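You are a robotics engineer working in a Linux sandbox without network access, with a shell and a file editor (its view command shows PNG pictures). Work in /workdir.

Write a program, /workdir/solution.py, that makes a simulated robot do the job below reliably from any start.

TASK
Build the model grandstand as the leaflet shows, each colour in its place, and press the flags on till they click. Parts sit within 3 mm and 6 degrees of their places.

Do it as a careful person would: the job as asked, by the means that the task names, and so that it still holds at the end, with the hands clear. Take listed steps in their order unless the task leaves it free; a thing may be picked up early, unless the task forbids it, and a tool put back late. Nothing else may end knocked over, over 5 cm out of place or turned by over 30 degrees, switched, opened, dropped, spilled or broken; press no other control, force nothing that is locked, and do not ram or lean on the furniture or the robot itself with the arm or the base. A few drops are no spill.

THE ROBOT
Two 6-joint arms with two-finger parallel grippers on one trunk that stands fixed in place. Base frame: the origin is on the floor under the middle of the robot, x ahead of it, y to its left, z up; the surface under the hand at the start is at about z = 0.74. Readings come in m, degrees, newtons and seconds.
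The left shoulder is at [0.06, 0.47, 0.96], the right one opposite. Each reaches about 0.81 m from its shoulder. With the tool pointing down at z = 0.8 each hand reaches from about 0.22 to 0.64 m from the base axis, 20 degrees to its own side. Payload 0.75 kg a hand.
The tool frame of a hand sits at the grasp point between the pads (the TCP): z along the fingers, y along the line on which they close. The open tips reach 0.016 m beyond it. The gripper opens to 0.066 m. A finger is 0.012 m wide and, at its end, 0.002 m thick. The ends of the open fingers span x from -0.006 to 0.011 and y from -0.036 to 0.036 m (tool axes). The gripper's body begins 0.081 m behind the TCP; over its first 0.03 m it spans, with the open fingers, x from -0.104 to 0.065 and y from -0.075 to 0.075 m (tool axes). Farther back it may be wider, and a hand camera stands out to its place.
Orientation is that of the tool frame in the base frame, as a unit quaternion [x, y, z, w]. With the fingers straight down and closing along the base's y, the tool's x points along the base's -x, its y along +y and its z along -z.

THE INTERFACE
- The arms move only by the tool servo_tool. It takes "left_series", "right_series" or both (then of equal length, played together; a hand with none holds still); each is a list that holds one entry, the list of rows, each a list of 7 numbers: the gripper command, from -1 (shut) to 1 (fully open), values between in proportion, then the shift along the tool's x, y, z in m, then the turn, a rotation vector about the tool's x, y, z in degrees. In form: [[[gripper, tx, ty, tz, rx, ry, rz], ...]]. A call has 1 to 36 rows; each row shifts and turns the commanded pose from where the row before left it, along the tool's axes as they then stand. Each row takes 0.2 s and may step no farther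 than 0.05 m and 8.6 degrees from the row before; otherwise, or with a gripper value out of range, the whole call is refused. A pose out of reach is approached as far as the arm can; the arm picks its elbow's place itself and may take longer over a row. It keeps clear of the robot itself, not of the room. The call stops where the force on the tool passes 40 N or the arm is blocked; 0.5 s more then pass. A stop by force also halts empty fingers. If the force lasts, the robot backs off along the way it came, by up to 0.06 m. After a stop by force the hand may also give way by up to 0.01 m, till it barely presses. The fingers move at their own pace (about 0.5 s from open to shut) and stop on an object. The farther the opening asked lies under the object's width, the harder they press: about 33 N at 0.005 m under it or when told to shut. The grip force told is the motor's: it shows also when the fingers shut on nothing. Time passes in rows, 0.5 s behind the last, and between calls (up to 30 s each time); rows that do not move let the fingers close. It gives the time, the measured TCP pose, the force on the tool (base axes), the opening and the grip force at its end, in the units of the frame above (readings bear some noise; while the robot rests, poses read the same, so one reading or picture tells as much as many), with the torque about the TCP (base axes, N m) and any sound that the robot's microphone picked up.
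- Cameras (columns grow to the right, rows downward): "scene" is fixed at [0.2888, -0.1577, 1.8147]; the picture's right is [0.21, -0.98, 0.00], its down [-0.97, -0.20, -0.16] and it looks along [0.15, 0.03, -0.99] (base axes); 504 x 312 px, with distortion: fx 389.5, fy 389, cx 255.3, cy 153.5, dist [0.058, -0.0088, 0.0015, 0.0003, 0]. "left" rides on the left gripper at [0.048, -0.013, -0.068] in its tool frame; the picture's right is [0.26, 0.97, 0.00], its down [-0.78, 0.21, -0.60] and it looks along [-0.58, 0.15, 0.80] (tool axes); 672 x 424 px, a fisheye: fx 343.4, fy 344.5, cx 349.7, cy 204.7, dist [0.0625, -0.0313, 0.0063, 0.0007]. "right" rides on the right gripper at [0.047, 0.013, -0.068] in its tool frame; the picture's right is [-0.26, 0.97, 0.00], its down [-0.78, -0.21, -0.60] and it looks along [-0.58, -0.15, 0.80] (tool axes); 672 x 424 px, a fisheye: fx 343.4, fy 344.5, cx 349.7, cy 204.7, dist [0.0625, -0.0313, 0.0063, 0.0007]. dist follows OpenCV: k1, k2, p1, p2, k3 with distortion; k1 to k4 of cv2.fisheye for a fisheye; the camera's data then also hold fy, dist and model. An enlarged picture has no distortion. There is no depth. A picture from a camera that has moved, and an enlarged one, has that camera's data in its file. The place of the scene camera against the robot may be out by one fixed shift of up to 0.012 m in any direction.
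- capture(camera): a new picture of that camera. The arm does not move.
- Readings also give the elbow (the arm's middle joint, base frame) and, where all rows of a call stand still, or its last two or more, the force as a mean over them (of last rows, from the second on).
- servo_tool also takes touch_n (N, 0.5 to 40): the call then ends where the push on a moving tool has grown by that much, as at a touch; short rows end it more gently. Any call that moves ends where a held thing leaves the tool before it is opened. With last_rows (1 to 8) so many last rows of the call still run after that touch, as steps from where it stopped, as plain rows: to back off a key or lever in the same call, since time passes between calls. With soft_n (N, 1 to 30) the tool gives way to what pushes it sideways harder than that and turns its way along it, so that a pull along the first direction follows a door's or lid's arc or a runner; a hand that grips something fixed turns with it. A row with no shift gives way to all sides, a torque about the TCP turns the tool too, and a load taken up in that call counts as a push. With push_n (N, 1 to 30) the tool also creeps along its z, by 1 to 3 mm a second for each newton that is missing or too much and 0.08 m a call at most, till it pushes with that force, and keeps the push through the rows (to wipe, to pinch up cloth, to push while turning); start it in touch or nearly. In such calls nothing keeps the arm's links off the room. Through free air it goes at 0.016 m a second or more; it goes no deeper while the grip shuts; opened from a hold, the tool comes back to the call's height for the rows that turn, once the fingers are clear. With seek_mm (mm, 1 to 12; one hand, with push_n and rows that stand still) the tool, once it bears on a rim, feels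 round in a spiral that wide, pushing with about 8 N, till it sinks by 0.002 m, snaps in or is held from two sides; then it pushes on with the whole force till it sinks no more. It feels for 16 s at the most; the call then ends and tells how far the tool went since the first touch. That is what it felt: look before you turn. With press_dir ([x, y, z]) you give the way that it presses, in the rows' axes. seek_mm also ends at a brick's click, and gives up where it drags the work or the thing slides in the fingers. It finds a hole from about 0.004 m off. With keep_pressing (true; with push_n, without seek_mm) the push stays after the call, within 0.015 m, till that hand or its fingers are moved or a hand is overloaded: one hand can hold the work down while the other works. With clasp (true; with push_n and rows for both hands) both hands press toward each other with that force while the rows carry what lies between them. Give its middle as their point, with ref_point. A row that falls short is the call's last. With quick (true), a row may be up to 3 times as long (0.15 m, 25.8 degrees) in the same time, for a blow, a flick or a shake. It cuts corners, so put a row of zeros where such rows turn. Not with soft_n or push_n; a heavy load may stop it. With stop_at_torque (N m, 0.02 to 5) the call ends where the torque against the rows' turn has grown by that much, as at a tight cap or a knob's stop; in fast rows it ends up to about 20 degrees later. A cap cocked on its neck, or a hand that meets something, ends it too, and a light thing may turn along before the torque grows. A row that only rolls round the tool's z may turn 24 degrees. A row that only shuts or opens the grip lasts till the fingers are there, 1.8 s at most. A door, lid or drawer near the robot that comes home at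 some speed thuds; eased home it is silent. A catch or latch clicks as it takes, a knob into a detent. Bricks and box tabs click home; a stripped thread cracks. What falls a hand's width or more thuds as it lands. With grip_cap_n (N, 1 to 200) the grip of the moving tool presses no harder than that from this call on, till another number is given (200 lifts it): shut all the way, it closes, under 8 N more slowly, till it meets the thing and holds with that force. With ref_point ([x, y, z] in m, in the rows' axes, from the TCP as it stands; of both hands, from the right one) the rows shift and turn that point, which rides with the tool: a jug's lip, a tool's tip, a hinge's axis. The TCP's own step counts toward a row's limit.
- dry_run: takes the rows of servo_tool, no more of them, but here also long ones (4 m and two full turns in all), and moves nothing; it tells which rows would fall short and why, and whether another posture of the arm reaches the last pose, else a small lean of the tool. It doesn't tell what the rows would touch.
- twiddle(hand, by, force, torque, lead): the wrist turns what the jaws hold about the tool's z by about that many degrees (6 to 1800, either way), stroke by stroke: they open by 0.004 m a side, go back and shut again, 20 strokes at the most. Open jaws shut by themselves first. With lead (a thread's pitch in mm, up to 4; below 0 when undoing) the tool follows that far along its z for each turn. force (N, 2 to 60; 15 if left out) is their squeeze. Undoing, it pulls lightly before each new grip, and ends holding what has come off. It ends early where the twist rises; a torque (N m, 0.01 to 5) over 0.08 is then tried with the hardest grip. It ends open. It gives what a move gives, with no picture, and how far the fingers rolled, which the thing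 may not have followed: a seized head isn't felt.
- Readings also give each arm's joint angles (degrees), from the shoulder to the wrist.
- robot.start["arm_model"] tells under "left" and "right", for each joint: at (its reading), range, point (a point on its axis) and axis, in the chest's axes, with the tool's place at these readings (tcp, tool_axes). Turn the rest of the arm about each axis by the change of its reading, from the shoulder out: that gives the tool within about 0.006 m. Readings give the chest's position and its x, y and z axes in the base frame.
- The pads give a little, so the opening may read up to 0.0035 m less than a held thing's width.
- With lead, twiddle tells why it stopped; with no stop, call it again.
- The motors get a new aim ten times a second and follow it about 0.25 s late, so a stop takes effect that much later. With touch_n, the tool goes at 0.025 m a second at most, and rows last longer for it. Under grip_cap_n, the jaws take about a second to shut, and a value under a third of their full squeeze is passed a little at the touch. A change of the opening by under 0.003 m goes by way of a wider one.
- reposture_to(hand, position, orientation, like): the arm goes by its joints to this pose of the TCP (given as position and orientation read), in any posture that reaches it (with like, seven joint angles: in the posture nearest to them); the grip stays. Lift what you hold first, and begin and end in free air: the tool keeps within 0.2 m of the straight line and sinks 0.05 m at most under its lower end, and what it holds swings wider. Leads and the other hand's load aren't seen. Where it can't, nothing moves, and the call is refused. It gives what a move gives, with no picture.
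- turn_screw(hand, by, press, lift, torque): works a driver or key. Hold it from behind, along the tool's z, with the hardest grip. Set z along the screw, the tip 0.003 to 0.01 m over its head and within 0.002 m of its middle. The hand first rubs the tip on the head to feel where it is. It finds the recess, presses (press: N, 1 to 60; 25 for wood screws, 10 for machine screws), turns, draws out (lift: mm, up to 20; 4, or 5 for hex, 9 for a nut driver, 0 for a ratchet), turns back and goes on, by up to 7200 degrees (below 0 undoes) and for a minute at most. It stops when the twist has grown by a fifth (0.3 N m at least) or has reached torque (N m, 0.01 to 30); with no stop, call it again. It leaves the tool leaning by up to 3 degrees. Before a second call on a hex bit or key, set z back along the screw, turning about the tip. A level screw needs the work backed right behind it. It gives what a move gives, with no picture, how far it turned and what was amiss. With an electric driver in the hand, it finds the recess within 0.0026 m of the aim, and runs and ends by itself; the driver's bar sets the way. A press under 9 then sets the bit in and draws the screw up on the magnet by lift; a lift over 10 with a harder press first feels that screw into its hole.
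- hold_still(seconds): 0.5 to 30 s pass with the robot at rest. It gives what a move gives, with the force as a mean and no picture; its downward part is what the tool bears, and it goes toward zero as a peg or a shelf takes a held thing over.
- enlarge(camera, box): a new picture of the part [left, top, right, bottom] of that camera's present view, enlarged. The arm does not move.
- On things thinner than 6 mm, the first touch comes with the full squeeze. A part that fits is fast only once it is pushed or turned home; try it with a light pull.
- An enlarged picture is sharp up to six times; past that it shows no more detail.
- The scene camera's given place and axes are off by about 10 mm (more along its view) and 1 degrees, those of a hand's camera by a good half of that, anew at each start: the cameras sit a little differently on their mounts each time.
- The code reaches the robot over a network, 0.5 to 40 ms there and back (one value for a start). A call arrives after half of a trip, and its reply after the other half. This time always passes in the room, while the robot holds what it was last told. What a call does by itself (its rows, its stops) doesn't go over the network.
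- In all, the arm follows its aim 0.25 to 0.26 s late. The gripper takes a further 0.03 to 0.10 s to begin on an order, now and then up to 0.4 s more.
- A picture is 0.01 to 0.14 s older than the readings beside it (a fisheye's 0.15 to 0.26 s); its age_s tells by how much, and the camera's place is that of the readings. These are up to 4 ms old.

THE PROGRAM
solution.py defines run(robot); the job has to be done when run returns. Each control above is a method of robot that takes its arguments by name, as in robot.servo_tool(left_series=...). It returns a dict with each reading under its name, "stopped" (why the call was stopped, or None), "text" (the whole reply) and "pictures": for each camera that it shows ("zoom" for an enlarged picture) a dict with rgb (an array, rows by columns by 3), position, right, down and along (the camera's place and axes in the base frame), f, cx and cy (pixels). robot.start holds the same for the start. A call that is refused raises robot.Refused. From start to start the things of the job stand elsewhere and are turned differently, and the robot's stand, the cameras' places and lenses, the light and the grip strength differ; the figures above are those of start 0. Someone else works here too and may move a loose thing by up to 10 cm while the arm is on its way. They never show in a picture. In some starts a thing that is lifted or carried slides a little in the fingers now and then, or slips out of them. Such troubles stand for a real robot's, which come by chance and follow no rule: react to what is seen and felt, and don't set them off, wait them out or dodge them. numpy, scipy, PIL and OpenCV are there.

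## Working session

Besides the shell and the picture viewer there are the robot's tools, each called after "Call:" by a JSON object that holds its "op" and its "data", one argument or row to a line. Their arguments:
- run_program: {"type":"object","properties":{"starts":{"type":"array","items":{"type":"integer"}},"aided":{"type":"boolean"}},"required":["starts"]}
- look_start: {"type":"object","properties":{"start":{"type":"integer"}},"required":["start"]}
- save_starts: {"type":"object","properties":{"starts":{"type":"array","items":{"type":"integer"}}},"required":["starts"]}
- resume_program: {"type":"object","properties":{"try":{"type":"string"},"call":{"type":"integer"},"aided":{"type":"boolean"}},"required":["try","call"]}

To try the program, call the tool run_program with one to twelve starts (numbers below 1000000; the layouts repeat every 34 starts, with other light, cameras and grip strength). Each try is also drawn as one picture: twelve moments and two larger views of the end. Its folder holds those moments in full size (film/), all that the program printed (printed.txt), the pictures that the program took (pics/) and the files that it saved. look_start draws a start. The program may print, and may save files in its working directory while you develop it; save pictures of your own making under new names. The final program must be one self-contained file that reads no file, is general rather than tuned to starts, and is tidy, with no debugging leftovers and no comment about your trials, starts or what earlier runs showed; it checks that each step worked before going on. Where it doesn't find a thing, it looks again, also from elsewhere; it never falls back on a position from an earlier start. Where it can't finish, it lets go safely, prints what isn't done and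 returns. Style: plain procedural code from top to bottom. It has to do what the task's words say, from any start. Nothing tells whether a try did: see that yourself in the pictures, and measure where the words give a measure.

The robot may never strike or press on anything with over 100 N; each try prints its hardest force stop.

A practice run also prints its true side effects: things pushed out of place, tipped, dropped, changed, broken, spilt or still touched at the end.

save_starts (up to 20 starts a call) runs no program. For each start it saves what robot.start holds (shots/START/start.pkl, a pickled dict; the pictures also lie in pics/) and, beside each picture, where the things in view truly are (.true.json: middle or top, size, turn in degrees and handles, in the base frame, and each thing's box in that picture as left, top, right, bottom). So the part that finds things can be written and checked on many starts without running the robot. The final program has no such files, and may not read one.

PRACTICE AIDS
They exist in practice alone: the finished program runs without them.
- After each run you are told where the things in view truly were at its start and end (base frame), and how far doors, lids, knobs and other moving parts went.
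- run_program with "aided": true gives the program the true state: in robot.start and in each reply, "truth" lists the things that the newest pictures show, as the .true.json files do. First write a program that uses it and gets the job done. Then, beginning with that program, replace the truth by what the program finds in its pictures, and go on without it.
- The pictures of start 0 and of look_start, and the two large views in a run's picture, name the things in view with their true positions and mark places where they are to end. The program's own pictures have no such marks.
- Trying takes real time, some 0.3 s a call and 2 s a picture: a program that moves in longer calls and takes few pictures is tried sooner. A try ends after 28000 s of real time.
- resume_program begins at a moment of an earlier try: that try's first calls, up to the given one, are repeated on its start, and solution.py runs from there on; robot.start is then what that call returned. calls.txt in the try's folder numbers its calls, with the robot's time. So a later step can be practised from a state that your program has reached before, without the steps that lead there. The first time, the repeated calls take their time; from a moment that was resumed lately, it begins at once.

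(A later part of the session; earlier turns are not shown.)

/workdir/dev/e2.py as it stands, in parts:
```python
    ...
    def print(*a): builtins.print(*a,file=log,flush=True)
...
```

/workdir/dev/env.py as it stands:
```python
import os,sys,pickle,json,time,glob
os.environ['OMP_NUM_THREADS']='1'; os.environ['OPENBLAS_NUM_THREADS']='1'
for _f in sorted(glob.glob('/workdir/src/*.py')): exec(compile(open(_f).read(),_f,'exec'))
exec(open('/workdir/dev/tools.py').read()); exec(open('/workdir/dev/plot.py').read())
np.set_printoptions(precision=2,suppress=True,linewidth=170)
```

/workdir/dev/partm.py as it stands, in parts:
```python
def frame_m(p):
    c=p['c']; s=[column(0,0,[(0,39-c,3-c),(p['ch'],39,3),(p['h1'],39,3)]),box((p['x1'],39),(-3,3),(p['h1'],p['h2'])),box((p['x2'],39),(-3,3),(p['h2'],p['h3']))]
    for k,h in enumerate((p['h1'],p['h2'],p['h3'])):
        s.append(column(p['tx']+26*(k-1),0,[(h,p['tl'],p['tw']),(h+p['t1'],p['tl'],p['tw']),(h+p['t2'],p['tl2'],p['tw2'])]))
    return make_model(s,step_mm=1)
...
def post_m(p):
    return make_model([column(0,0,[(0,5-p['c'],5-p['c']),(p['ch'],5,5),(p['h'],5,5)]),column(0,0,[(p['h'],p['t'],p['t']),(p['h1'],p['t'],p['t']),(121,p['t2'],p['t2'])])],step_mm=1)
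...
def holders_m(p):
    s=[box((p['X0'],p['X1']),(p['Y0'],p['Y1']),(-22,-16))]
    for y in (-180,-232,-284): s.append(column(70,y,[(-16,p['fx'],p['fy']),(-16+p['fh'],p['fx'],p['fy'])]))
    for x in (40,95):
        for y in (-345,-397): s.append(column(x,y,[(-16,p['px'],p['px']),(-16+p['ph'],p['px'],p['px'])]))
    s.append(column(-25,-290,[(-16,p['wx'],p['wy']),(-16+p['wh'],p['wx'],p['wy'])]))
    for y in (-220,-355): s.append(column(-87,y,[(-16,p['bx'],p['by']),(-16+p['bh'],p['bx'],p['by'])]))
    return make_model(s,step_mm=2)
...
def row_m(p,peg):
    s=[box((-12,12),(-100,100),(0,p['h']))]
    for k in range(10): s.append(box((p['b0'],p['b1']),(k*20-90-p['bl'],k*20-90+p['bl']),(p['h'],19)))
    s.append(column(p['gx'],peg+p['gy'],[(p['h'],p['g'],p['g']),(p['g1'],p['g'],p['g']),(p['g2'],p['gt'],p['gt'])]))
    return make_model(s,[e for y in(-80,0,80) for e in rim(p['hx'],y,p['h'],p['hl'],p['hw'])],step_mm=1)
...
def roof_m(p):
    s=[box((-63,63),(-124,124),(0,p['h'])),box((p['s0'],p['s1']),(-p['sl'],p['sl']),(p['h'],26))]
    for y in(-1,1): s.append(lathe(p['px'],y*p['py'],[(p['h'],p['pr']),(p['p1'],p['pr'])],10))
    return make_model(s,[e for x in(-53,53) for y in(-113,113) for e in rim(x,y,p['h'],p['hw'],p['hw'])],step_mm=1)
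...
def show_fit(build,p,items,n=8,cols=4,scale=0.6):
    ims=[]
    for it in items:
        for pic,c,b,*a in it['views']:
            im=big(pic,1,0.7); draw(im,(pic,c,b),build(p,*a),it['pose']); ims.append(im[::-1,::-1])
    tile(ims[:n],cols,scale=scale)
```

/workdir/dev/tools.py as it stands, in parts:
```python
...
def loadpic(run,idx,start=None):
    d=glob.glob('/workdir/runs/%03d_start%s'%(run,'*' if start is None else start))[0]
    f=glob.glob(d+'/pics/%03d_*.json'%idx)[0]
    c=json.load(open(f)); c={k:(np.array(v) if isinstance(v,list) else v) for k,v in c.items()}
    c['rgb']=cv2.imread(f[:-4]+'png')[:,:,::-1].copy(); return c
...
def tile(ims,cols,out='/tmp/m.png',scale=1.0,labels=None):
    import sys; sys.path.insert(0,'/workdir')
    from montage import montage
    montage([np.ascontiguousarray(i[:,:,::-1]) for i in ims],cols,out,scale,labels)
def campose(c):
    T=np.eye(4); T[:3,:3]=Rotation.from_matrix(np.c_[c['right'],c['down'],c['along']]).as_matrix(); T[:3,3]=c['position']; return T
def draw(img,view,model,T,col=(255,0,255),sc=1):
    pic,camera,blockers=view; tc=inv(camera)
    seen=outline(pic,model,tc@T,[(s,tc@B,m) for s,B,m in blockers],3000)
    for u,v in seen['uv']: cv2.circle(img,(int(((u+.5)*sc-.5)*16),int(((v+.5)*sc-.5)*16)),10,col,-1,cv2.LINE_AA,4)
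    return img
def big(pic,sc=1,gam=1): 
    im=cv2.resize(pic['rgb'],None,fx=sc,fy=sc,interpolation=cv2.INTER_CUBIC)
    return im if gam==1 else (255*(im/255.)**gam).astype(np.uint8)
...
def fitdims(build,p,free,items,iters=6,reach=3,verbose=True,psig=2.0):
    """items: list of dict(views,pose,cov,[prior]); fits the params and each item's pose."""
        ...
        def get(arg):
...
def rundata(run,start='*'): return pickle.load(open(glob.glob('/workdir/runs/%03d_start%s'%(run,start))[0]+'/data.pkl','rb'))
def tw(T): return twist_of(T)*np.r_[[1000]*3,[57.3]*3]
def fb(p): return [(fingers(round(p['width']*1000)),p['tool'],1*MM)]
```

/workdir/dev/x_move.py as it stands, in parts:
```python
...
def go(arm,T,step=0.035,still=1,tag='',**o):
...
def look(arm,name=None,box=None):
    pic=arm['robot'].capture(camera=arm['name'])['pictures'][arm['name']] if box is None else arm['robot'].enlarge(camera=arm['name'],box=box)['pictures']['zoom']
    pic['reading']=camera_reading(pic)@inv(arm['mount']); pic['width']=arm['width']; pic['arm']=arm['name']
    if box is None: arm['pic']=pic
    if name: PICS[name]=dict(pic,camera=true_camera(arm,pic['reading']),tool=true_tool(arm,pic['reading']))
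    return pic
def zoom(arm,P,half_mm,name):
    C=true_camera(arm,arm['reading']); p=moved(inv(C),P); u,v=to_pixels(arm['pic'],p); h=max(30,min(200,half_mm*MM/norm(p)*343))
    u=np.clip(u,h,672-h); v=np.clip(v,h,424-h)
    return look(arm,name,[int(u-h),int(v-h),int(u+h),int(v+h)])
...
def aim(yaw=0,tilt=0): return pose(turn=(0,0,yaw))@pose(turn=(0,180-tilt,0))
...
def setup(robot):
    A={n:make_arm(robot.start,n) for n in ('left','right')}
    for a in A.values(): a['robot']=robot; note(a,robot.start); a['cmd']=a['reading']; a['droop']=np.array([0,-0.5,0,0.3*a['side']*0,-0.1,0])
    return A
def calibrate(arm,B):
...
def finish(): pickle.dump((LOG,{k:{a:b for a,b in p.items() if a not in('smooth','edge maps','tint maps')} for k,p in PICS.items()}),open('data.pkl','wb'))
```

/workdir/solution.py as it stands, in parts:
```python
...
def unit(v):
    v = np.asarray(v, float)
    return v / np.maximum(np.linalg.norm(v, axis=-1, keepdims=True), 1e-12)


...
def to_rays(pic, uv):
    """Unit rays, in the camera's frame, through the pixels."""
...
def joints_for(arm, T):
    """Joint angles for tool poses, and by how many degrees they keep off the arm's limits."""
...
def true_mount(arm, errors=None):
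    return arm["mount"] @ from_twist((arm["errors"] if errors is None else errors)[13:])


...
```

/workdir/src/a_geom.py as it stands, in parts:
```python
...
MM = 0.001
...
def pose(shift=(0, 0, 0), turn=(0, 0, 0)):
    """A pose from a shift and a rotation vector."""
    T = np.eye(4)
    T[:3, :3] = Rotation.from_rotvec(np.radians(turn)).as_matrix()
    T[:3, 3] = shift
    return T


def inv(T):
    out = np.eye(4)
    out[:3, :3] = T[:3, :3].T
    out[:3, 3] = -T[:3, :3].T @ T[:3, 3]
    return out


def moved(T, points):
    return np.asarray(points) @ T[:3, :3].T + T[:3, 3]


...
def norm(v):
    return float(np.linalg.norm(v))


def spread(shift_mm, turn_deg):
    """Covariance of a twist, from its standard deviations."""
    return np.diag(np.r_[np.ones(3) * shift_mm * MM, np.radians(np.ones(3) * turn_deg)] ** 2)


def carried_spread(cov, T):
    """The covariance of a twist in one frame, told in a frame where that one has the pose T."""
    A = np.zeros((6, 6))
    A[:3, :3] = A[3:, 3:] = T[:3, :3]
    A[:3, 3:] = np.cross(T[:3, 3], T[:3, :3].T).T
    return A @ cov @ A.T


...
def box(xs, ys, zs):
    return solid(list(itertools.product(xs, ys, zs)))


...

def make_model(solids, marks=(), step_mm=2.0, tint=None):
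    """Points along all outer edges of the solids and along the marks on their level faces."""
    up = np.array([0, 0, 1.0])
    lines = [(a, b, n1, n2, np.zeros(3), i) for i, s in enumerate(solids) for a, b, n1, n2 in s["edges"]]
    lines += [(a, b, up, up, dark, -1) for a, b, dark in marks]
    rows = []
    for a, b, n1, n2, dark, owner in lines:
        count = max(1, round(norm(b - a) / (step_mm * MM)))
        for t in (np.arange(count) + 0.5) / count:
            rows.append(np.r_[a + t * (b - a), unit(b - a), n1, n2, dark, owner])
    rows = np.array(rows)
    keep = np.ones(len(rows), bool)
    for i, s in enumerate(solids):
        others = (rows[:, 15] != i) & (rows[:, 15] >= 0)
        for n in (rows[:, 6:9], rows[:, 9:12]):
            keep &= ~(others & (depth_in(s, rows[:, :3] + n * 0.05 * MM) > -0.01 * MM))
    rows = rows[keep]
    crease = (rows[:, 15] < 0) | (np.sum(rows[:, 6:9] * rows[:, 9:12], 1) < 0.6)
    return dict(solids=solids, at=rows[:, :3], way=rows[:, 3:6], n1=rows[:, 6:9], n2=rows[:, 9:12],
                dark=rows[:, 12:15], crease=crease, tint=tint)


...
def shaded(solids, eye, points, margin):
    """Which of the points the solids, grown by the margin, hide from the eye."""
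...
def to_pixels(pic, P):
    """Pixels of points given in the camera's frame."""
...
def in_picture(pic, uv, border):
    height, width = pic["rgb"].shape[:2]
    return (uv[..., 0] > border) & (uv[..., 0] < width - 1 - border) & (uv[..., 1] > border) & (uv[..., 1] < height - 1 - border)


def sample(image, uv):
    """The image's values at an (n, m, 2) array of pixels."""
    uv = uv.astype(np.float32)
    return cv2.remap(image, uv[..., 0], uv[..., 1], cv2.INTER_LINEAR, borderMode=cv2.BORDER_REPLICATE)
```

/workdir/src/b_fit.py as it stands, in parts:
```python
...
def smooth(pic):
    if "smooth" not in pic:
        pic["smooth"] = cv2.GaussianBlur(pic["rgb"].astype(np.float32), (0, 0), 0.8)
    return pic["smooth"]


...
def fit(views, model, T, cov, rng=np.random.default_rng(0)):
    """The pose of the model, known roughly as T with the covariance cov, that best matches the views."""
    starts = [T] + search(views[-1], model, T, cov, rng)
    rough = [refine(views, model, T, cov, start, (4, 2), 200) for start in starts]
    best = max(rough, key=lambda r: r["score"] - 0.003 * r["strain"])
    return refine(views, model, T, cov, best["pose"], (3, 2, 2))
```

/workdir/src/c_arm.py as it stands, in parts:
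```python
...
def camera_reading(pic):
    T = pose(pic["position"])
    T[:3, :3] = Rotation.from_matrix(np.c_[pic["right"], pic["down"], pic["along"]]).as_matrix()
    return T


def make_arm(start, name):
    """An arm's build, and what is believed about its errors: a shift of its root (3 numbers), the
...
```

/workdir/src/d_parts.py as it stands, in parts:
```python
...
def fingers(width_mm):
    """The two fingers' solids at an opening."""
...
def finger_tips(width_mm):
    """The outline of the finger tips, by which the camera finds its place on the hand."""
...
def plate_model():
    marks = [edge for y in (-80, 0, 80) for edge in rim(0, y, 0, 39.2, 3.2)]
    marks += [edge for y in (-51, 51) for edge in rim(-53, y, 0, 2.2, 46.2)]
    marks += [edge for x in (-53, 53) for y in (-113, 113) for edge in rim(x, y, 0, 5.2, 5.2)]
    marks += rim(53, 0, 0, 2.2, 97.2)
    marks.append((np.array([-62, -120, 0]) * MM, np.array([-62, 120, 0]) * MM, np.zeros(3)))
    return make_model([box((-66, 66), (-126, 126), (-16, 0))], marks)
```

View /tmp/m.png

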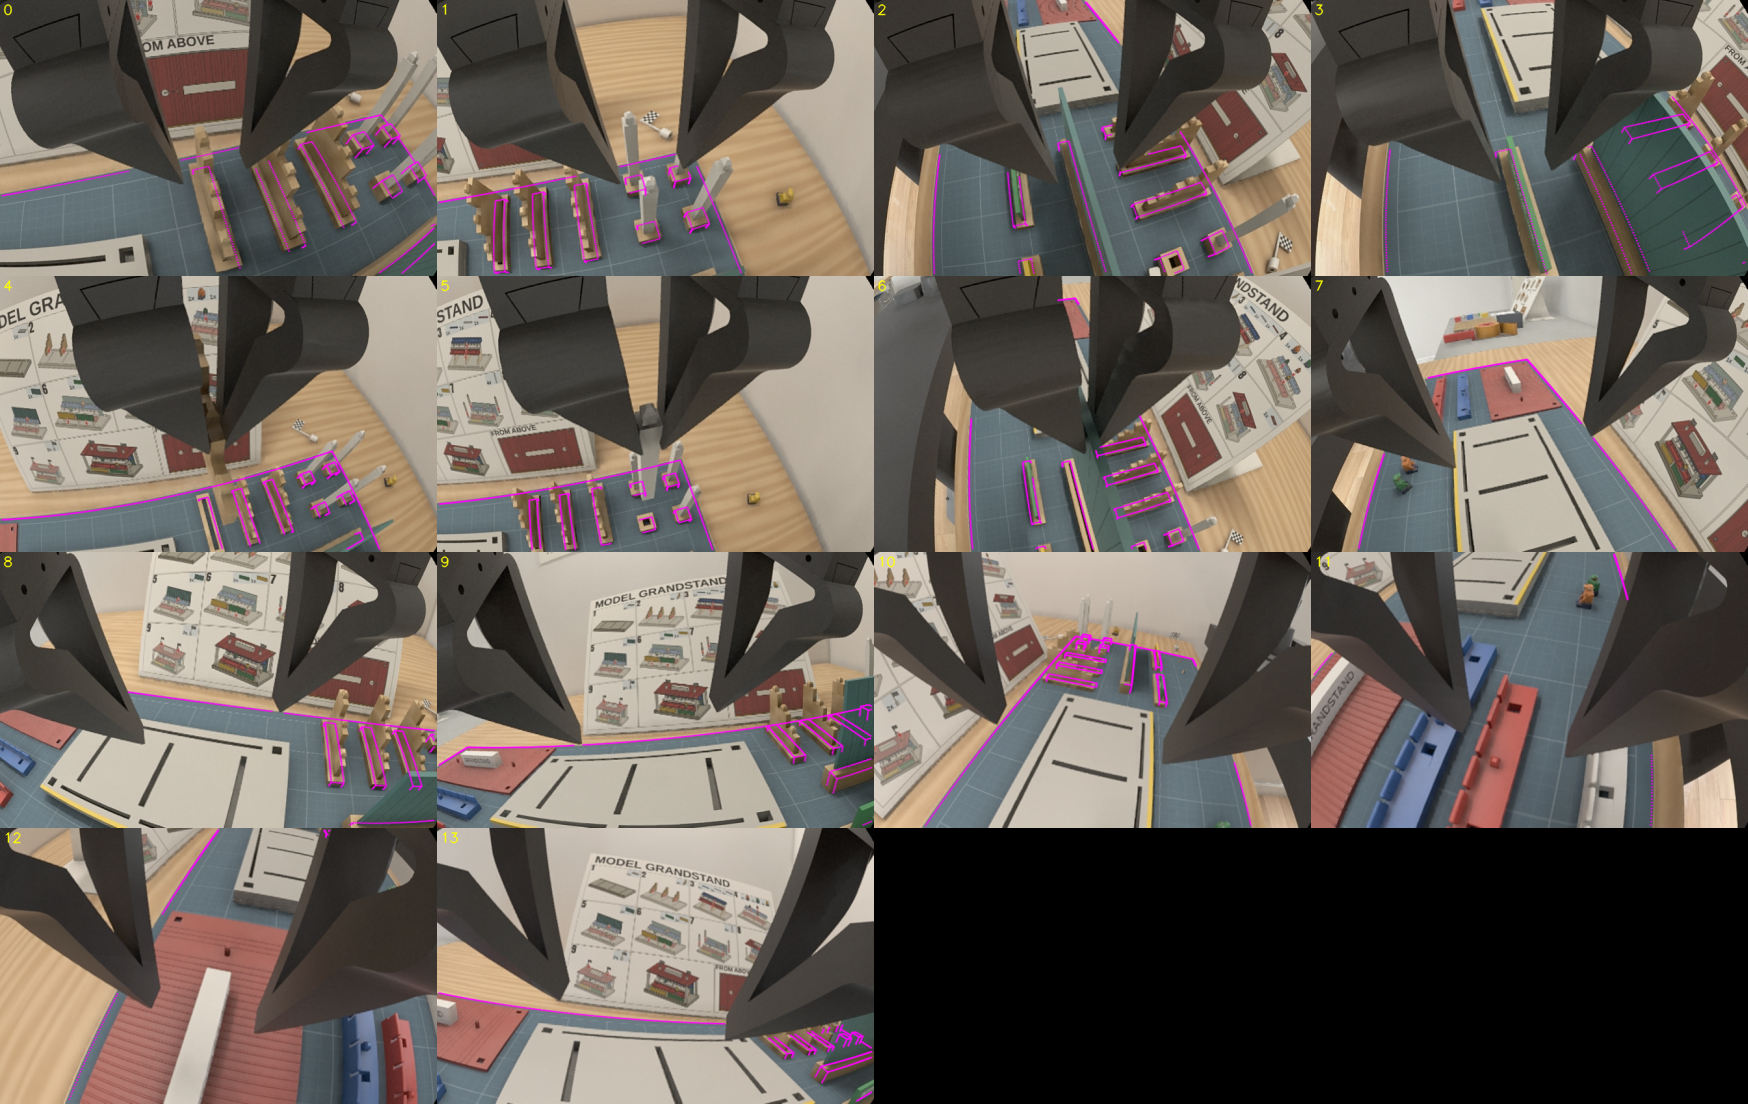

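```bash
cd /workdir && cat > /tmp/t.py <<'E'
exec(open('/workdir/dev/env.py').read()); exec(open('/workdir/dev/partm.py').read())
LOG,P=rundata(12); B=pose([0.425,-0.075,0.762]); M=plate_model()
def cam(p):
    r=fit([(p,p['camera'],fb(p))],M,B,spread(1.5,0.3)); return B@inv(r['pose'])@p['camera']
at=lambda x,y:B@pose(np.array([x,y,-16])*MM)
bl=[(frame_m(p_frame)['solids'],at(70,y),0.7*MM) for y in(-180,-232,-284)]+[(post_m(p_post)['solids'],at(x,y),0.7*MM) for x in(40,95) for y in(-345,-397)]+[([box((-2,2),(-97,97),(0,100))],at(-25,-290),0.7*MM)]+[([box((-2,2),(-46,46),(0,32))],at(-87,y),0.7*MM) for y in(-220,-355)]
V=[(P[k],cam(P[k]),fb(P[k])+bl) for k in('frame_hover','post_hover','wall_hover','board_hover','frame_held','post_held','wall_held','cal_right2','cal_right1','cal_right4','cal_left2','cal_left4')]
p=fitdims(holders_m,p_hold,list(p_hold),[dict(views=V,pose=B,cov=spread(0.01,0.01))],reach=2.5,psig=5)
def held(name,build,p,ks,free):
    items=[]
    for k in ks:
        q=P[k]; bl=[(fingers(6),q['part']@hp[name],1*MM)]
        r=fit([(q,q['camera'],bl)],build(p),q['part'],spread(3,1.5)); print(k,'%.2f'%r['score'],tw(inv(q['part'])@r['pose']))
        items.append(dict(views=[(q,q['camera'],bl)],pose=r['pose'],prior=q['part'],cov=spread(1,0.7)))
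    return items
hp={n:inv(pose(c))@P[n+'_shut']['tool'] for n,c in dict(frame=(0.495,-0.255,0.746),post=(0.465,-0.42,0.746)).items()}
it=held('frame',frame_m,p_frame,['frame_z00','frame_z10','frame_z20','frame_z01','frame_z11','frame_z21'],0)
q=loadpic(6,27); 
r=fit([(q,campose(q),[])],frame_m(p_frame),at(70,-180),spread(12,3)); print(r['score']); it.append(dict(views=[(q,campose(q),[([box((-43,43),(-7,7),(0,8))],r['pose'],0.5*MM)])],pose=r['pose'],cov=spread(10,3)))
pf_=fitdims(frame_m,p_frame,list(p_frame),it)
it2=held('post',post_m,p_post,['post_z00','post_z10'],0)
q=loadpic(6,28); X=r['pose']@inv(at(70,-180))
for x,y in((40,-345),(95,-345)):
    r=fit([(q,campose(q),[])],post_m(p_post),X@at(x,y),spread(3,1)); print(r['score']); it2.append(dict(views=[(q,campose(q),[([box((-9,9),(-9,9),(0,16))],r['pose'],0.5*MM)])],pose=r['pose'],cov=spread(3,1)))
pp=fitdims(post_m,p_post,list(p_post),it2)
ims=[]
for build,p,items in((frame_m,pf_,it[:2]+it[-1:]),(post_m,pp,it2[:3])):
  for i in items:
    pic,c,b=i['views'][0]; im=big(pic,1,0.7); draw(im,(pic,c,b),build(p),i['pose']); ims.append(im[::-1,::-1])
tile(ims,3,scale=0.7)
E
python /tmp/t.py
```

```text
X0=-192.25(0.07) X1=132.08(0.04) Y0=-427.99(0.10) Y1=422.76(0.42) fx=40.36(0.07) fy=9.48(0.04) fh=5.76(0.08) px=11.24(0.05) ph=22.47(0.17) wx=6.43(0.11) wy=99.65(0.30) wh=14.10(0.31) bx=6.50(0.06) by=51.19(0.21) bh=1.92(0.31) | med resid 0.41 px
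frame_z00 0.74 [ 3.85  0.61 -2.27 -0.17 -0.23  0.18]
frame_z10 0.72 [ 5.11  1.68 -3.74 -0.48 -0.07  0.04]
frame_z20 0.74 [ 7.16  0.75 -4.08 -0.48  0.43 -0.02]
frame_z01 0.82 [ 3.91  0.36 -2.22 -0.45 -0.29 -0.06]
frame_z11 0.73 [ 5.68  2.05 -3.92 -0.54 -0.    0.2 ]
frame_z21 0.72 [13.52  1.29 -5.83 -0.71  1.11  0.31]
0.5150562857348706
c=1.20(0.01) ch=1.64(0.06) h1=28.15(0.04) h2=45.23(0.07) h3=62.29(0.09) x1=-13.04(0.03) x2=12.92(0.04) tx=-0.03(0.03) tl=4.04(0.02) tw=3.02(0.02) t1=4.60(0.07) t2=7.02(0.04) tl2=2.42(0.03) tw2=1.42(0.04) | med resid 0.14 px
post_z00 0.75 [ 5.48  2.11 -3.81  0.13 -1.58 -0.34]
post_z10 0.67 [ 6.82  3.2  -4.   -0.14 -1.37  0.01]
0.7195133002712462
0.6421888766004374
c=1.12(0.04) ch=1.79(0.08) h=111.99(0.14) t=3.02(0.06) h1=116.58(0.33) t2=1.15(0.13) | med resid 0.14 px
```

View /tmp/m.png

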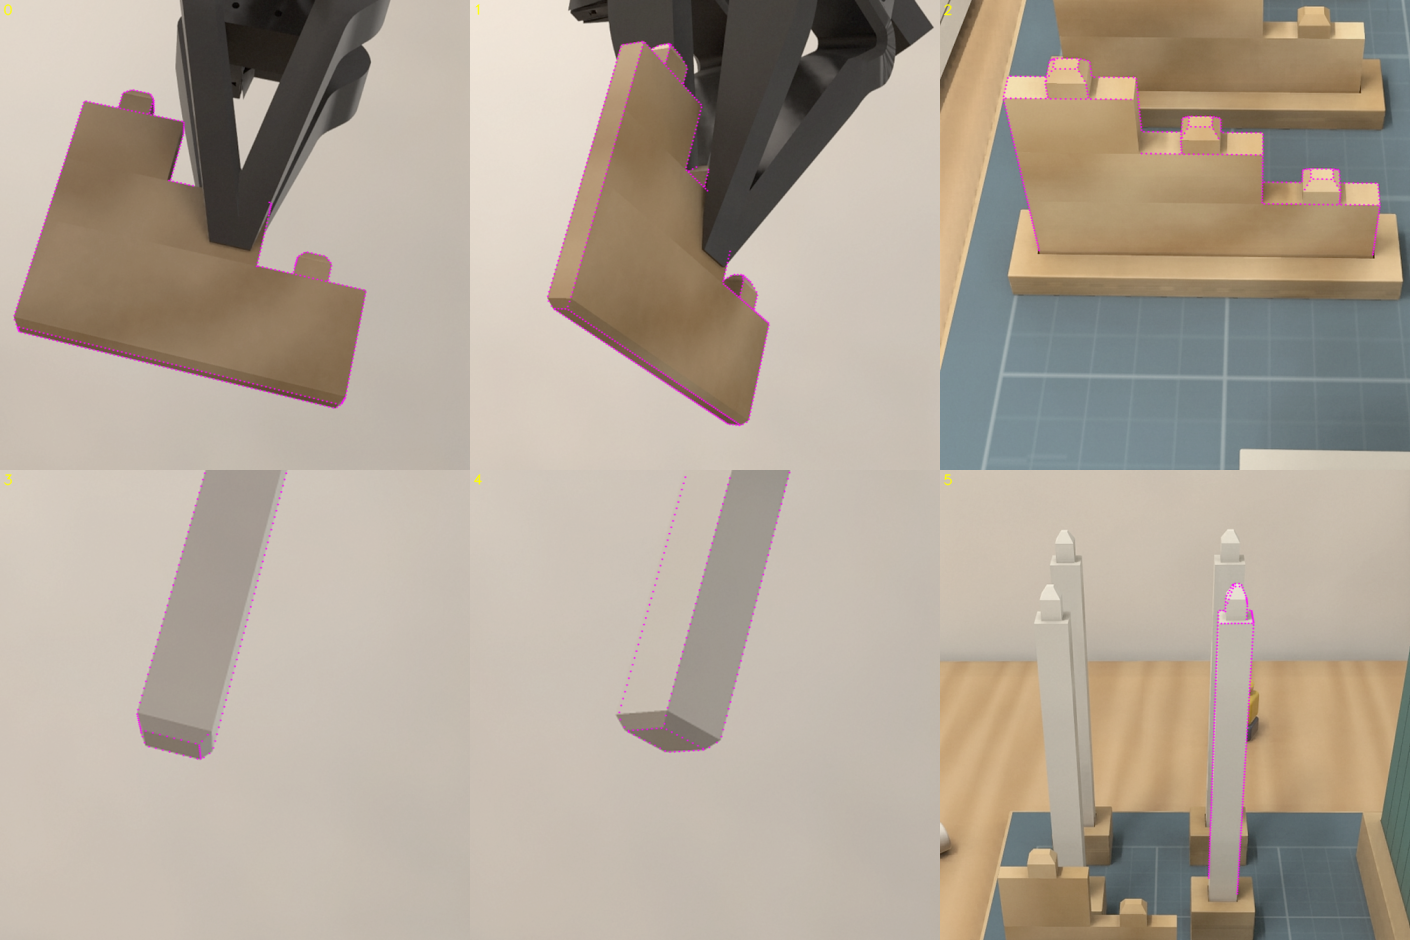

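```bash
cd /workdir && sed -i 's/^p_frame=.*/p_frame=dict(c=1.2,ch=1.7,h1=28,h2=45,h3=62,x1=-13,x2=13,tx=0,tl=4,tw=3,t1=4.6,t2=7,tl2=2.4,tw2=1.4)/; s/^p_post=.*/p_post=dict(c=1.2,ch=1.8,h=112,t=3,h1=116.5,t2=1.15)/; s/^p_hold=.*/p_hold=dict(X0=-192,X1=132,Y0=-428,Y1=424,fx=44.2,fy=8.2,fh=8,px=10.2,ph=22,wx=7.2,wy=102.2,wh=18,bx=7.2,by=51.2,bh=8)/' dev/partm.py && cat > /tmp/t.py <<'E'
exec(open('/workdir/dev/env.py').read()); exec(open('/workdir/dev/partm.py').read())
LOG,P=rundata(12); B=pose([0.425,-0.075,0.762]); M=plate_model()
def cam(p):
    r=fit([(p,p['camera'],fb(p))],M,B,spread(1.5,0.3)); return B@inv(r['pose'])@p['camera']
at=lambda x,y:B@pose(np.array([x,y,-16])*MM)
bl=[(frame_m(p_frame)['solids'],at(70,y),0.7*MM) for y in(-180,-232,-284)]+[(post_m(p_post)['solids'],at(x,y),0.7*MM) for x in(40,95) for y in(-345,-397)]+[([box((-2,2),(-97,97),(0,100))],at(-25,-290),0.7*MM)]+[([box((-2,2),(-46,46),(0,32))],at(-87,y),0.7*MM) for y in(-220,-355)]
V=[(P[k],cam(P[k]),fb(P[k])+bl) for k in('frame_hover','wall_hover','board_hover','board_held','post_held','wall_held')]
q=loadpic(6,27); r=fit([(q,campose(q),[])],frame_m(p_frame),at(70,-180),spread(12,3)); X=at(70,-180)@inv(r['pose'])
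V+=[(q,X@campose(q),bl) for q in (loadpic(6,27),loadpic(6,28),loadpic(6,29))]
items=[dict(views=[v],pose=B,cov=spread(0.7,0.15)) for v in V]
p=fitdims(holders_m,p_hold,list(p_hold),items,reach=2,psig=2)
show_fit(holders_m,p,items[:3]+items[-3:],14,3,0.9)
E
python /tmp/t.py
```

```text
X0=-193.10(0.22) X1=132.38(0.12) Y0=-428.52(0.28) Y1=424.27(1.25) fx=45.71(0.06) fy=9.49(0.03) fh=6.70(0.21) px=10.90(0.04) ph=23.59(0.24) wx=7.84(0.08) wy=103.57(0.17) wh=18.90(0.24) bx=6.96(0.11) by=52.48(0.15) bh=5.86(0.33) | med resid 0.17 px
```

View /tmp/m.png

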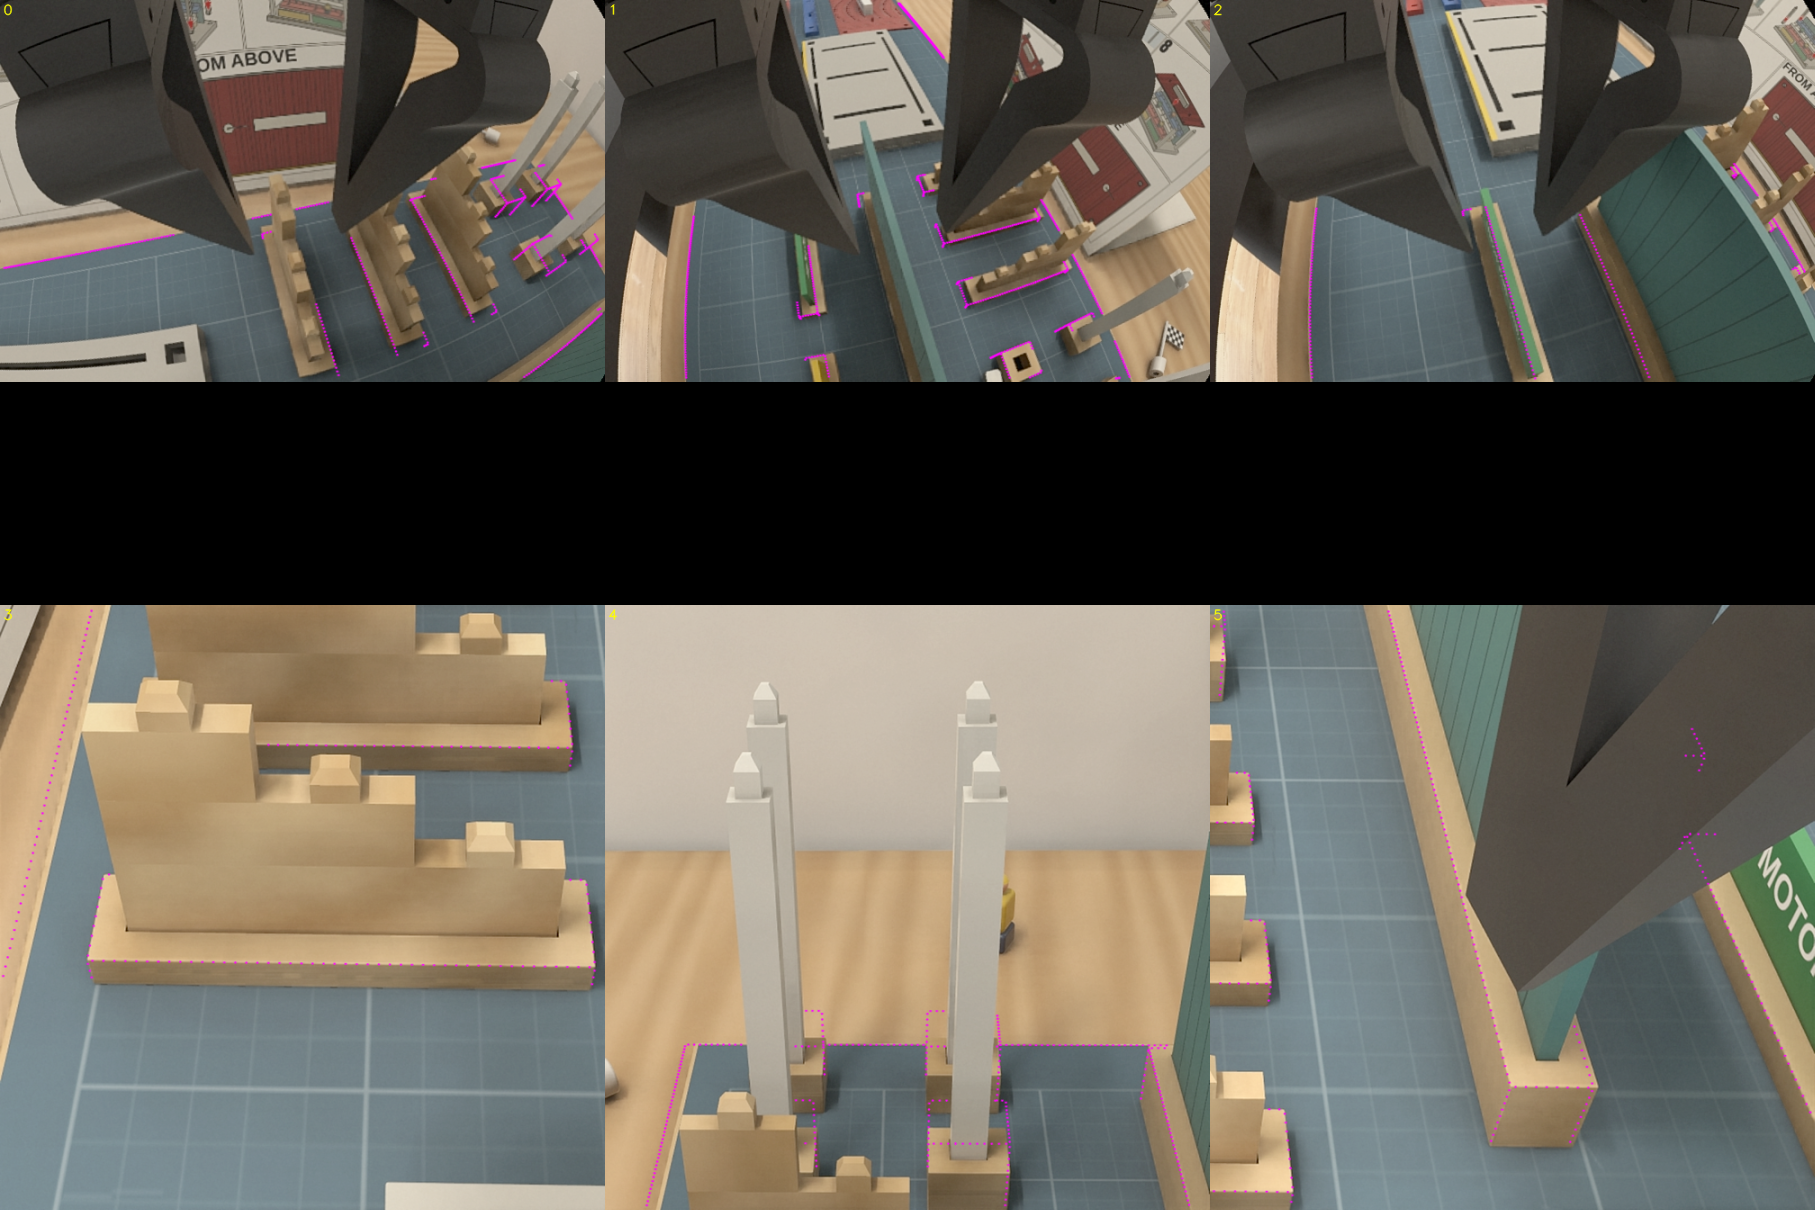

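```bash
cd /workdir && sed -i 's/^p_hold=.*/p_hold=dict(X0=-190,X1=126,Y0=-425,Y1=424,fx=45.3,fy=9.3,fh=7,px=11.2,ph=14,wx=8.2,wy=103.2,wh=14,bx=8.2,by=52.2,bh=7)/; s/(-22,-16))\]/(-22,-16.1))]/' dev/partm.py && python /tmp/t.py && cp /tmp/m.png /tmp/m1.png && cat > /tmp/t2.py <<'E'
exec(open('/workdir/dev/env.py').read()); exec(open('/workdir/dev/partm.py').read())
LOG,P=rundata(12)
def F(q): return [(fingers(66),campose(q)@inv(mount),1*MM)]
st=pickle.load(open('shots/1/start.pkl','rb')); a=make_arm(st,'left'); mount=inv(P['row_hover']['tool'])@P['row_hover']['camera']
V=[(q,campose(q),F(q)) for q in [loadpic(6,i) for i in (2,3,4,5,6)]]
items=[]
for x,peg in((0.316,-40),(0.37,-20),(0.262,40)):
    T=pose([x,0.205,0.746]); best=max((fit(V[:1],row_m(p_row,peg),pose([dx,dy,0])@T,spread(8,2.5)) for dx in(-0.01,0.01) for dy in(-0.01,0.01)),key=lambda r:r['score']); print(best['score'],tw(inv(T)@best['pose']))
    items.append(dict(views=[v+(peg,) for v in V],pose=best['pose'],cov=spread(5,2)))
for k in('row_hover',):
    q=P[k]
    for T,peg in((pose([0.331,0.257,0.746]),-40),(pose([0.37,0.205,0.746]),-20)):
        r=fit([(q,q['camera'],fb(q))],row_m(p_row,peg),T,spread(3,1)); print(r['score']); items.append(dict(views=[(q,q['camera'],fb(q),peg)],pose=r['pose'],cov=spread(2,0.5)))
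p=fitdims(row_m,p_row,list(p_row),items,iters=8)
ims=[]
for it,j in((items[0],2),(items[0],3),(items[1],4),(items[3],0)):
    pic,c,b,a=it['views'][j]; im=big(pic,1,0.7); draw(im,(pic,c,b),row_m(p,a),it['pose']); ims.append(im[::-1,::-1])
V=[(q,campose(q),F(q)) for q in [loadpic(6,i) for i in (8,9,10,11)]]
T=pose([0.478,0.205,0.746]); r=fit(V[:1],roof_m(p_roof),T,spread(10,2.5)); print(r['score'])
items=[dict(views=V,pose=r['pose'],cov=spread(5,2))]
for k in('roof_hover','roof_shut','cal_right2','cal_right4','cal_left4'):
    q=P[k]; r=fit([(q,q['camera'],fb(q))],roof_m(p_roof),T,spread(2,0.5)); print(r['score']); items.append(dict(views=[(q,q['camera'],fb(q))],pose=r['pose'],cov=spread(1.5,0.3)))
p=fitdims(roof_m,p_roof,list(p_roof),items,iters=8,psig=4)
for it,j in((items[0],1),(items[0],3),(items[1],0),(items[2],0)):
    pic,c,b=it['views'][j]; im=big(pic,1,0.7); draw(im,(pic,c,b),roof_m(p),it['pose']); ims.append(im[::-1,::-1])
tile(ims,4,scale=0.7)
E
python /tmp/t2.py
```

```text
X0=-193.36(0.18) X1=128.44(0.06) Y0=-428.33(0.17) Y1=420.68(1.25) fx=45.42(0.04) fy=9.44(0.03) fh=7.54(0.05) px=11.33(0.03) ph=13.71(0.11) wx=8.28(0.02) wy=103.43(0.11) wh=19.49(0.08) bx=8.50(0.05) by=51.39(0.14) bh=7.59(0.09) | med resid 0.29 px
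0.7528651583118663 [-16.63  -1.09   5.6   -2.63  -2.16   3.52]
0.5868639797588406 [ 14.24  12.81 -13.88  -2.48   5.19   3.71]
0.9199133858230296 [-17.84  -4.02   6.96  -2.59   2.53   3.32]
0.5120771374125909
0.5841427430346842
h=10.31(0.12) b0=9.41(0.05) b1=12.03(0.05) bl=8.65(0.03) gx=0.22(0.11) gy=-0.43(0.08) g=2.51(0.12) g1=12.43(1.03) g2=16.69(0.70) gt=1.40(0.09) hx=-0.14(0.06) hl=4.17(0.05) hw=3.45(0.05) | med resid 0.43 px
0.8347885214913257
0.8424925250439683
0.8059743367022313
0.7936088825476476
0.76152997167233
0.5972979998318272
h=4.75(0.07) s0=-8.25(0.07) s1=7.77(0.06) sl=48.02(0.04) px=-0.25(0.10) py=80.73(0.18) pr=2.39(0.08) p1=11.14(0.23) hw=3.40(0.07) | med resid 0.26 px
```

View /tmp/m.png

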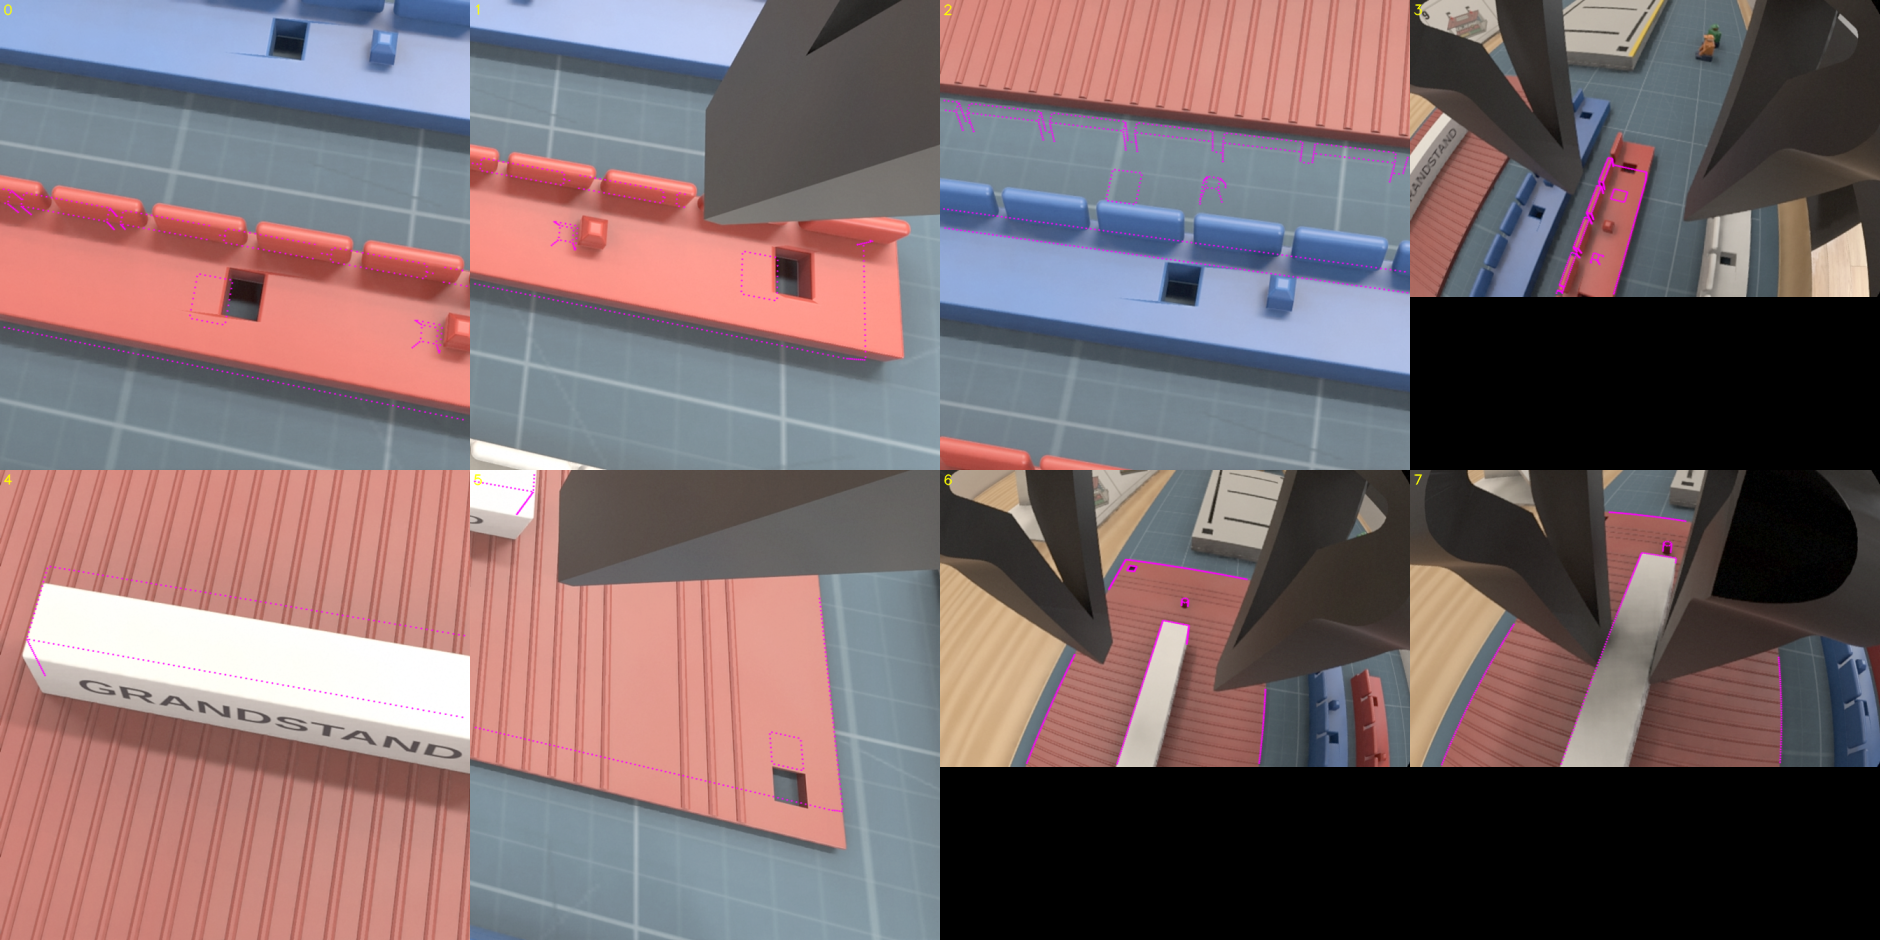

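```bash
cd /workdir && python - <<'E'
s=open('src/a_geom.py').read()
s=s.replace("def make_model(solids, marks=(), step_mm=2.0, tint=None):","def make_model(solids, marks=(), tint=None):")
s=s.replace("count = max(1, round(norm(b - a) / (step_mm * MM)))","count = max(1, round(min(norm(b - a) / MM * 1.5, 4 * np.sqrt(norm(b - a) / MM))))")
open('src/a_geom.py','w').write(s)
import re
for f in('src/d_parts.py','dev/partm.py'):
    s=open(f).read(); s=re.sub(r", ?step_mm=[\d.]+","",s); open(f,'w').write(s)
E
cat > dev/cols.py <<'E'
exec(open('/workdir/dev/env.py').read())
def truth(s):
    out={}
    for f in glob.glob('/workdir/shots/%d/pics/*.true.json'%s):
        for t in json.load(open(f))['things']: out[(t['name'],tuple(t['centre']))]=t
    return list(out.values())
def kit(s):
    fr=max([t['centre'] for t in truth(s) if 'frame' in t['name']],key=lambda c:c[1]); return pose([fr[0]-0.07,fr[1]+0.18,0.762])
if __name__=='__main__':
  M=plate_model(); R=[]
  for s in range(20):
    st=pickle.load(open('shots/%d/start.pkl'%s,'rb')); B=kit(s)
    tr=json.load(open(glob.glob('shots/%d/pics/*scene*.true.json'%s)[0]))['things']
    for h in('left','right'):
        a=make_arm(st,h); pic=st['pictures'][h]; C=camera_reading(pic)
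        r=fit([(pic,np.eye(4),[])],finger_tips(66),inv(a['mount']),carried_spread(spread((3,3,7),0.5),a['mount'])); bl=[(fingers(66),C@r['pose'],2*MM)]
        r=fit([(pic,C,bl)],M,B,spread((14,14,8),(2,2,3.5)))
        if r['score']<0.55 or r['count']<100: print('nofit',s,h,round(r['score'],2),r['count']); continue
        X=B@inv(r['pose']); C2=X@C
        def col(P):
            P=np.atleast_2d(P); uv=to_pixels(pic,moved(inv(C2),P)); T=X@bl[0][1]
            ok=in_picture(pic,uv,5)&~shaded(fingers(66),moved(inv(T),C2[:3,3]),moved(inv(T),P),3*MM)
            return np.median(sample(smooth(pic),uv[ok][None])[0],0) if ok.sum() else None
        g=lambda xs,ys,z:moved(B,np.array([(x,y,z) for x in xs for y in ys])*MM)
        d=dict(s=s,h=h,base=col(g((-30,0,30),(-100,-60,-20,20,60,100),0)),mat=col(g((-170,-140,-110,85,100),(-130,-90,-40,0,40,90,140),-16)),table=col(g((-100,-50,0,50,100,150),(-470,-500,460,500),-22)))
        rows=[t for t in tr if 'row' in t['name']]
        if len(rows)==3:
            for n,t in zip(('red','white','blue'),rows): d[n]=col(moved(pose(t['centre'],(0,0,t['yaw']+90)),np.array([(-3,y,1) for y in(-60,-50,-30,-15,15,30,50,60)])*MM))
        if s not in(4,9,15): d['roof']=col(g((20,90),(200,240,320,360),-11))
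        if h=='right': d['wall']=col(g((-27,),(-350,-320,-290,-260),40))
        R.append(d)
  pickle.dump(R,open('/tmp/cols.pkl','wb'))
  for k in('base','mat','table','red','white','blue','roof','wall'):
    V=[(d[k],d['base']) for d in R if d.get(k) is not None and d['base'] is not None]
    f=lambda c:np.log(c[:,[0,2]]/c[:,1:2]); c=np.array([v[0] for v in V]); b=np.array([v[1] for v in V])
    print(k,len(V),np.median(c,0),'raw',np.percentile(f(c),[5,50,95],axis=0).T.ravel(),'rel',np.percentile(f(c)-f(b),[5,50,95],axis=0).T.ravel(),'v',np.percentile(c.max(1)/b.max(1),[5,50,95]),np.percentile(c.max(1),[5,95]))
E
python dev/cols.py
```

```text
base 38 [181.95 177.77 163.37] raw [-0.03  0.04  0.08 -0.14 -0.09 -0.02] rel [0. 0. 0. 0. 0. 0.] v [1. 1. 1.] [150.02 229.11]
mat 33 [ 76.27  96.82 100.25] raw [-0.32 -0.22 -0.16  0.02  0.09  0.16] rel [-0.27 -0.26 -0.23  0.14  0.18  0.19] v [0.48 0.55 0.65] [ 80.86 125.35]
table 38 [182.49 150.08 106.09] raw [ 0.12  0.24  0.31 -0.44 -0.36 -0.23] rel [ 0.11  0.2   0.23 -0.33 -0.27 -0.19] v [0.85 0.99 1.22] [142.3  252.93]
red 22 [193.74  87.25  79.33] raw [ 0.64  0.75  0.91 -0.17 -0.1  -0.03] rel [ 0.61  0.72  0.84 -0.03 -0.01  0.01] v [0.91 1.05 1.12] [147.72 247.74]
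white 20 [220.67 216.3  200.54] raw [-0.06  0.02  0.07 -0.12 -0.05  0.01] rel [-0.04 -0.01  0.02  0.    0.03  0.05] v [1.06 1.19 1.29] [179.39 254.2 ]
blue 17 [ 94.35 114.93 156.23] raw [-0.33 -0.2  -0.11  0.23  0.34  0.42] rel [-0.34 -0.24 -0.17  0.36  0.43  0.48] v [0.74 0.9  1.03] [140.17 190.69]
roof 20 [150.1   87.61  75.63] raw [-0.1   0.59  0.7  -0.18 -0.11  0.09] rel [-0.16  0.59  0.63 -0.06 -0.03  0.18] v [0.55 0.87 0.93] [105.06 210.18]
wall 18 [35.98 54.52 49.06] raw [-0.48 -0.44 -0.31 -0.17 -0.09 -0.02] rel [-0.52 -0.47 -0.39 -0.04 -0.01  0.06] v [0.24 0.3  0.4 ] [43.25 78.56]
```

```bash
cd /workdir && cat > /tmp/t.py <<'E'
exec(open('/workdir/dev/env.py').read())
st=pickle.load(open('shots/1/start.pkl','rb')); pic=st['pictures']['right']; C=camera_reading(pic); B=pose([0.425,-0.075,0.762])
r=fit([(pic,C,[])],plate_model(),B,spread((14,14,8),(2,2,3.5))); C=B@inv(r['pose'])@C; print(r['score'])
d=C[:3,:3]@to_rays(pic,np.array([(511-403)/0.6,21/0.6])); print(C[:3,3]+d*(0.748-C[2,3])/d[2])
E
python /tmp/t.py; cat > dev/e7.py <<'E'
def run(robot):
    A=setup(robot); L,R=A['left'],A['right']
    K=np.array([0.425,-0.075,0.762]); B=pose(K)
    def view(arm,P,dist,yaw,tilt,name,zs):
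        T=aim(yaw,tilt); C=T@true_mount(arm); d=C[:3,:3]@unit([0,-0.42,1.0]); T[:3,3]=np.array(P)-dist*d-C[:3,3]
        if joints_for(arm,T)[1]<3 or T[2,3]<0.8: print('skip',name,T[:3,3].round(3)); return
        go(arm,T,still=3); look(arm,name)
        for j,(off,h) in enumerate(zs): zoom(arm,np.array(P)+np.array(off)*MM,h,name+'_z%d'%j)
    try:
        go(L,pose([0.3,0.3,1.05])@aim()); calibrate(R,B); go(R,pose([0.3,-0.35,1.05])@aim()); calibrate(L,B)
        for k,(yaw,tilt) in enumerate([(0,-10),(0,25),(-50,25),(-90,30)]):
            view(L,(0.316,0.205,0.755),0.24,yaw,tilt,'row%d'%k,[((0,-45,0),40),((0,45,0),40)])
        for k,(yaw,tilt) in enumerate([(0,30),(-60,35),(-130,30)]):
            view(L,(0.478,0.205,0.755),0.26,yaw,tilt,'roof%d'%k,[((0,-85,0),25),((0,75,0),40)])
        go(L,pose([0.3,0.3,1.05])@aim())
        for k,(yaw,tilt) in enumerate([(0,-15),(0,25),(-45,30),(-90,35)]):
            view(R,(0.282,-0.015,0.76),0.2,yaw+90,tilt,'fig%d'%k,[((0,0,0),35)])
        go(R,pose([0.33,-0.3,1.0])@aim())
        for k,(yaw,tilt) in enumerate([(-90,-15),(-90,30),(-130,35),(-60,35)]):
            view(R,(0.262,-0.53,0.765),0.24,yaw,tilt,'flag%d'%k,[((0,0,0),45)])
        go(R,pose([0.4,-0.5,1.0])@aim())
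        for k,(yaw,tilt) in enumerate([(0,-15),(-60,-5)]):
            view(R,(0.608,-0.475,0.745),0.28,yaw,tilt,'lying%d'%k,[((0,0,0),40)])
    finally: finish()
E
cat src/*.py dev/x_move.py dev/e7.py > solution.py
```

```text
0.8588438984882587
[ 0.27 -0.57  0.75]
```

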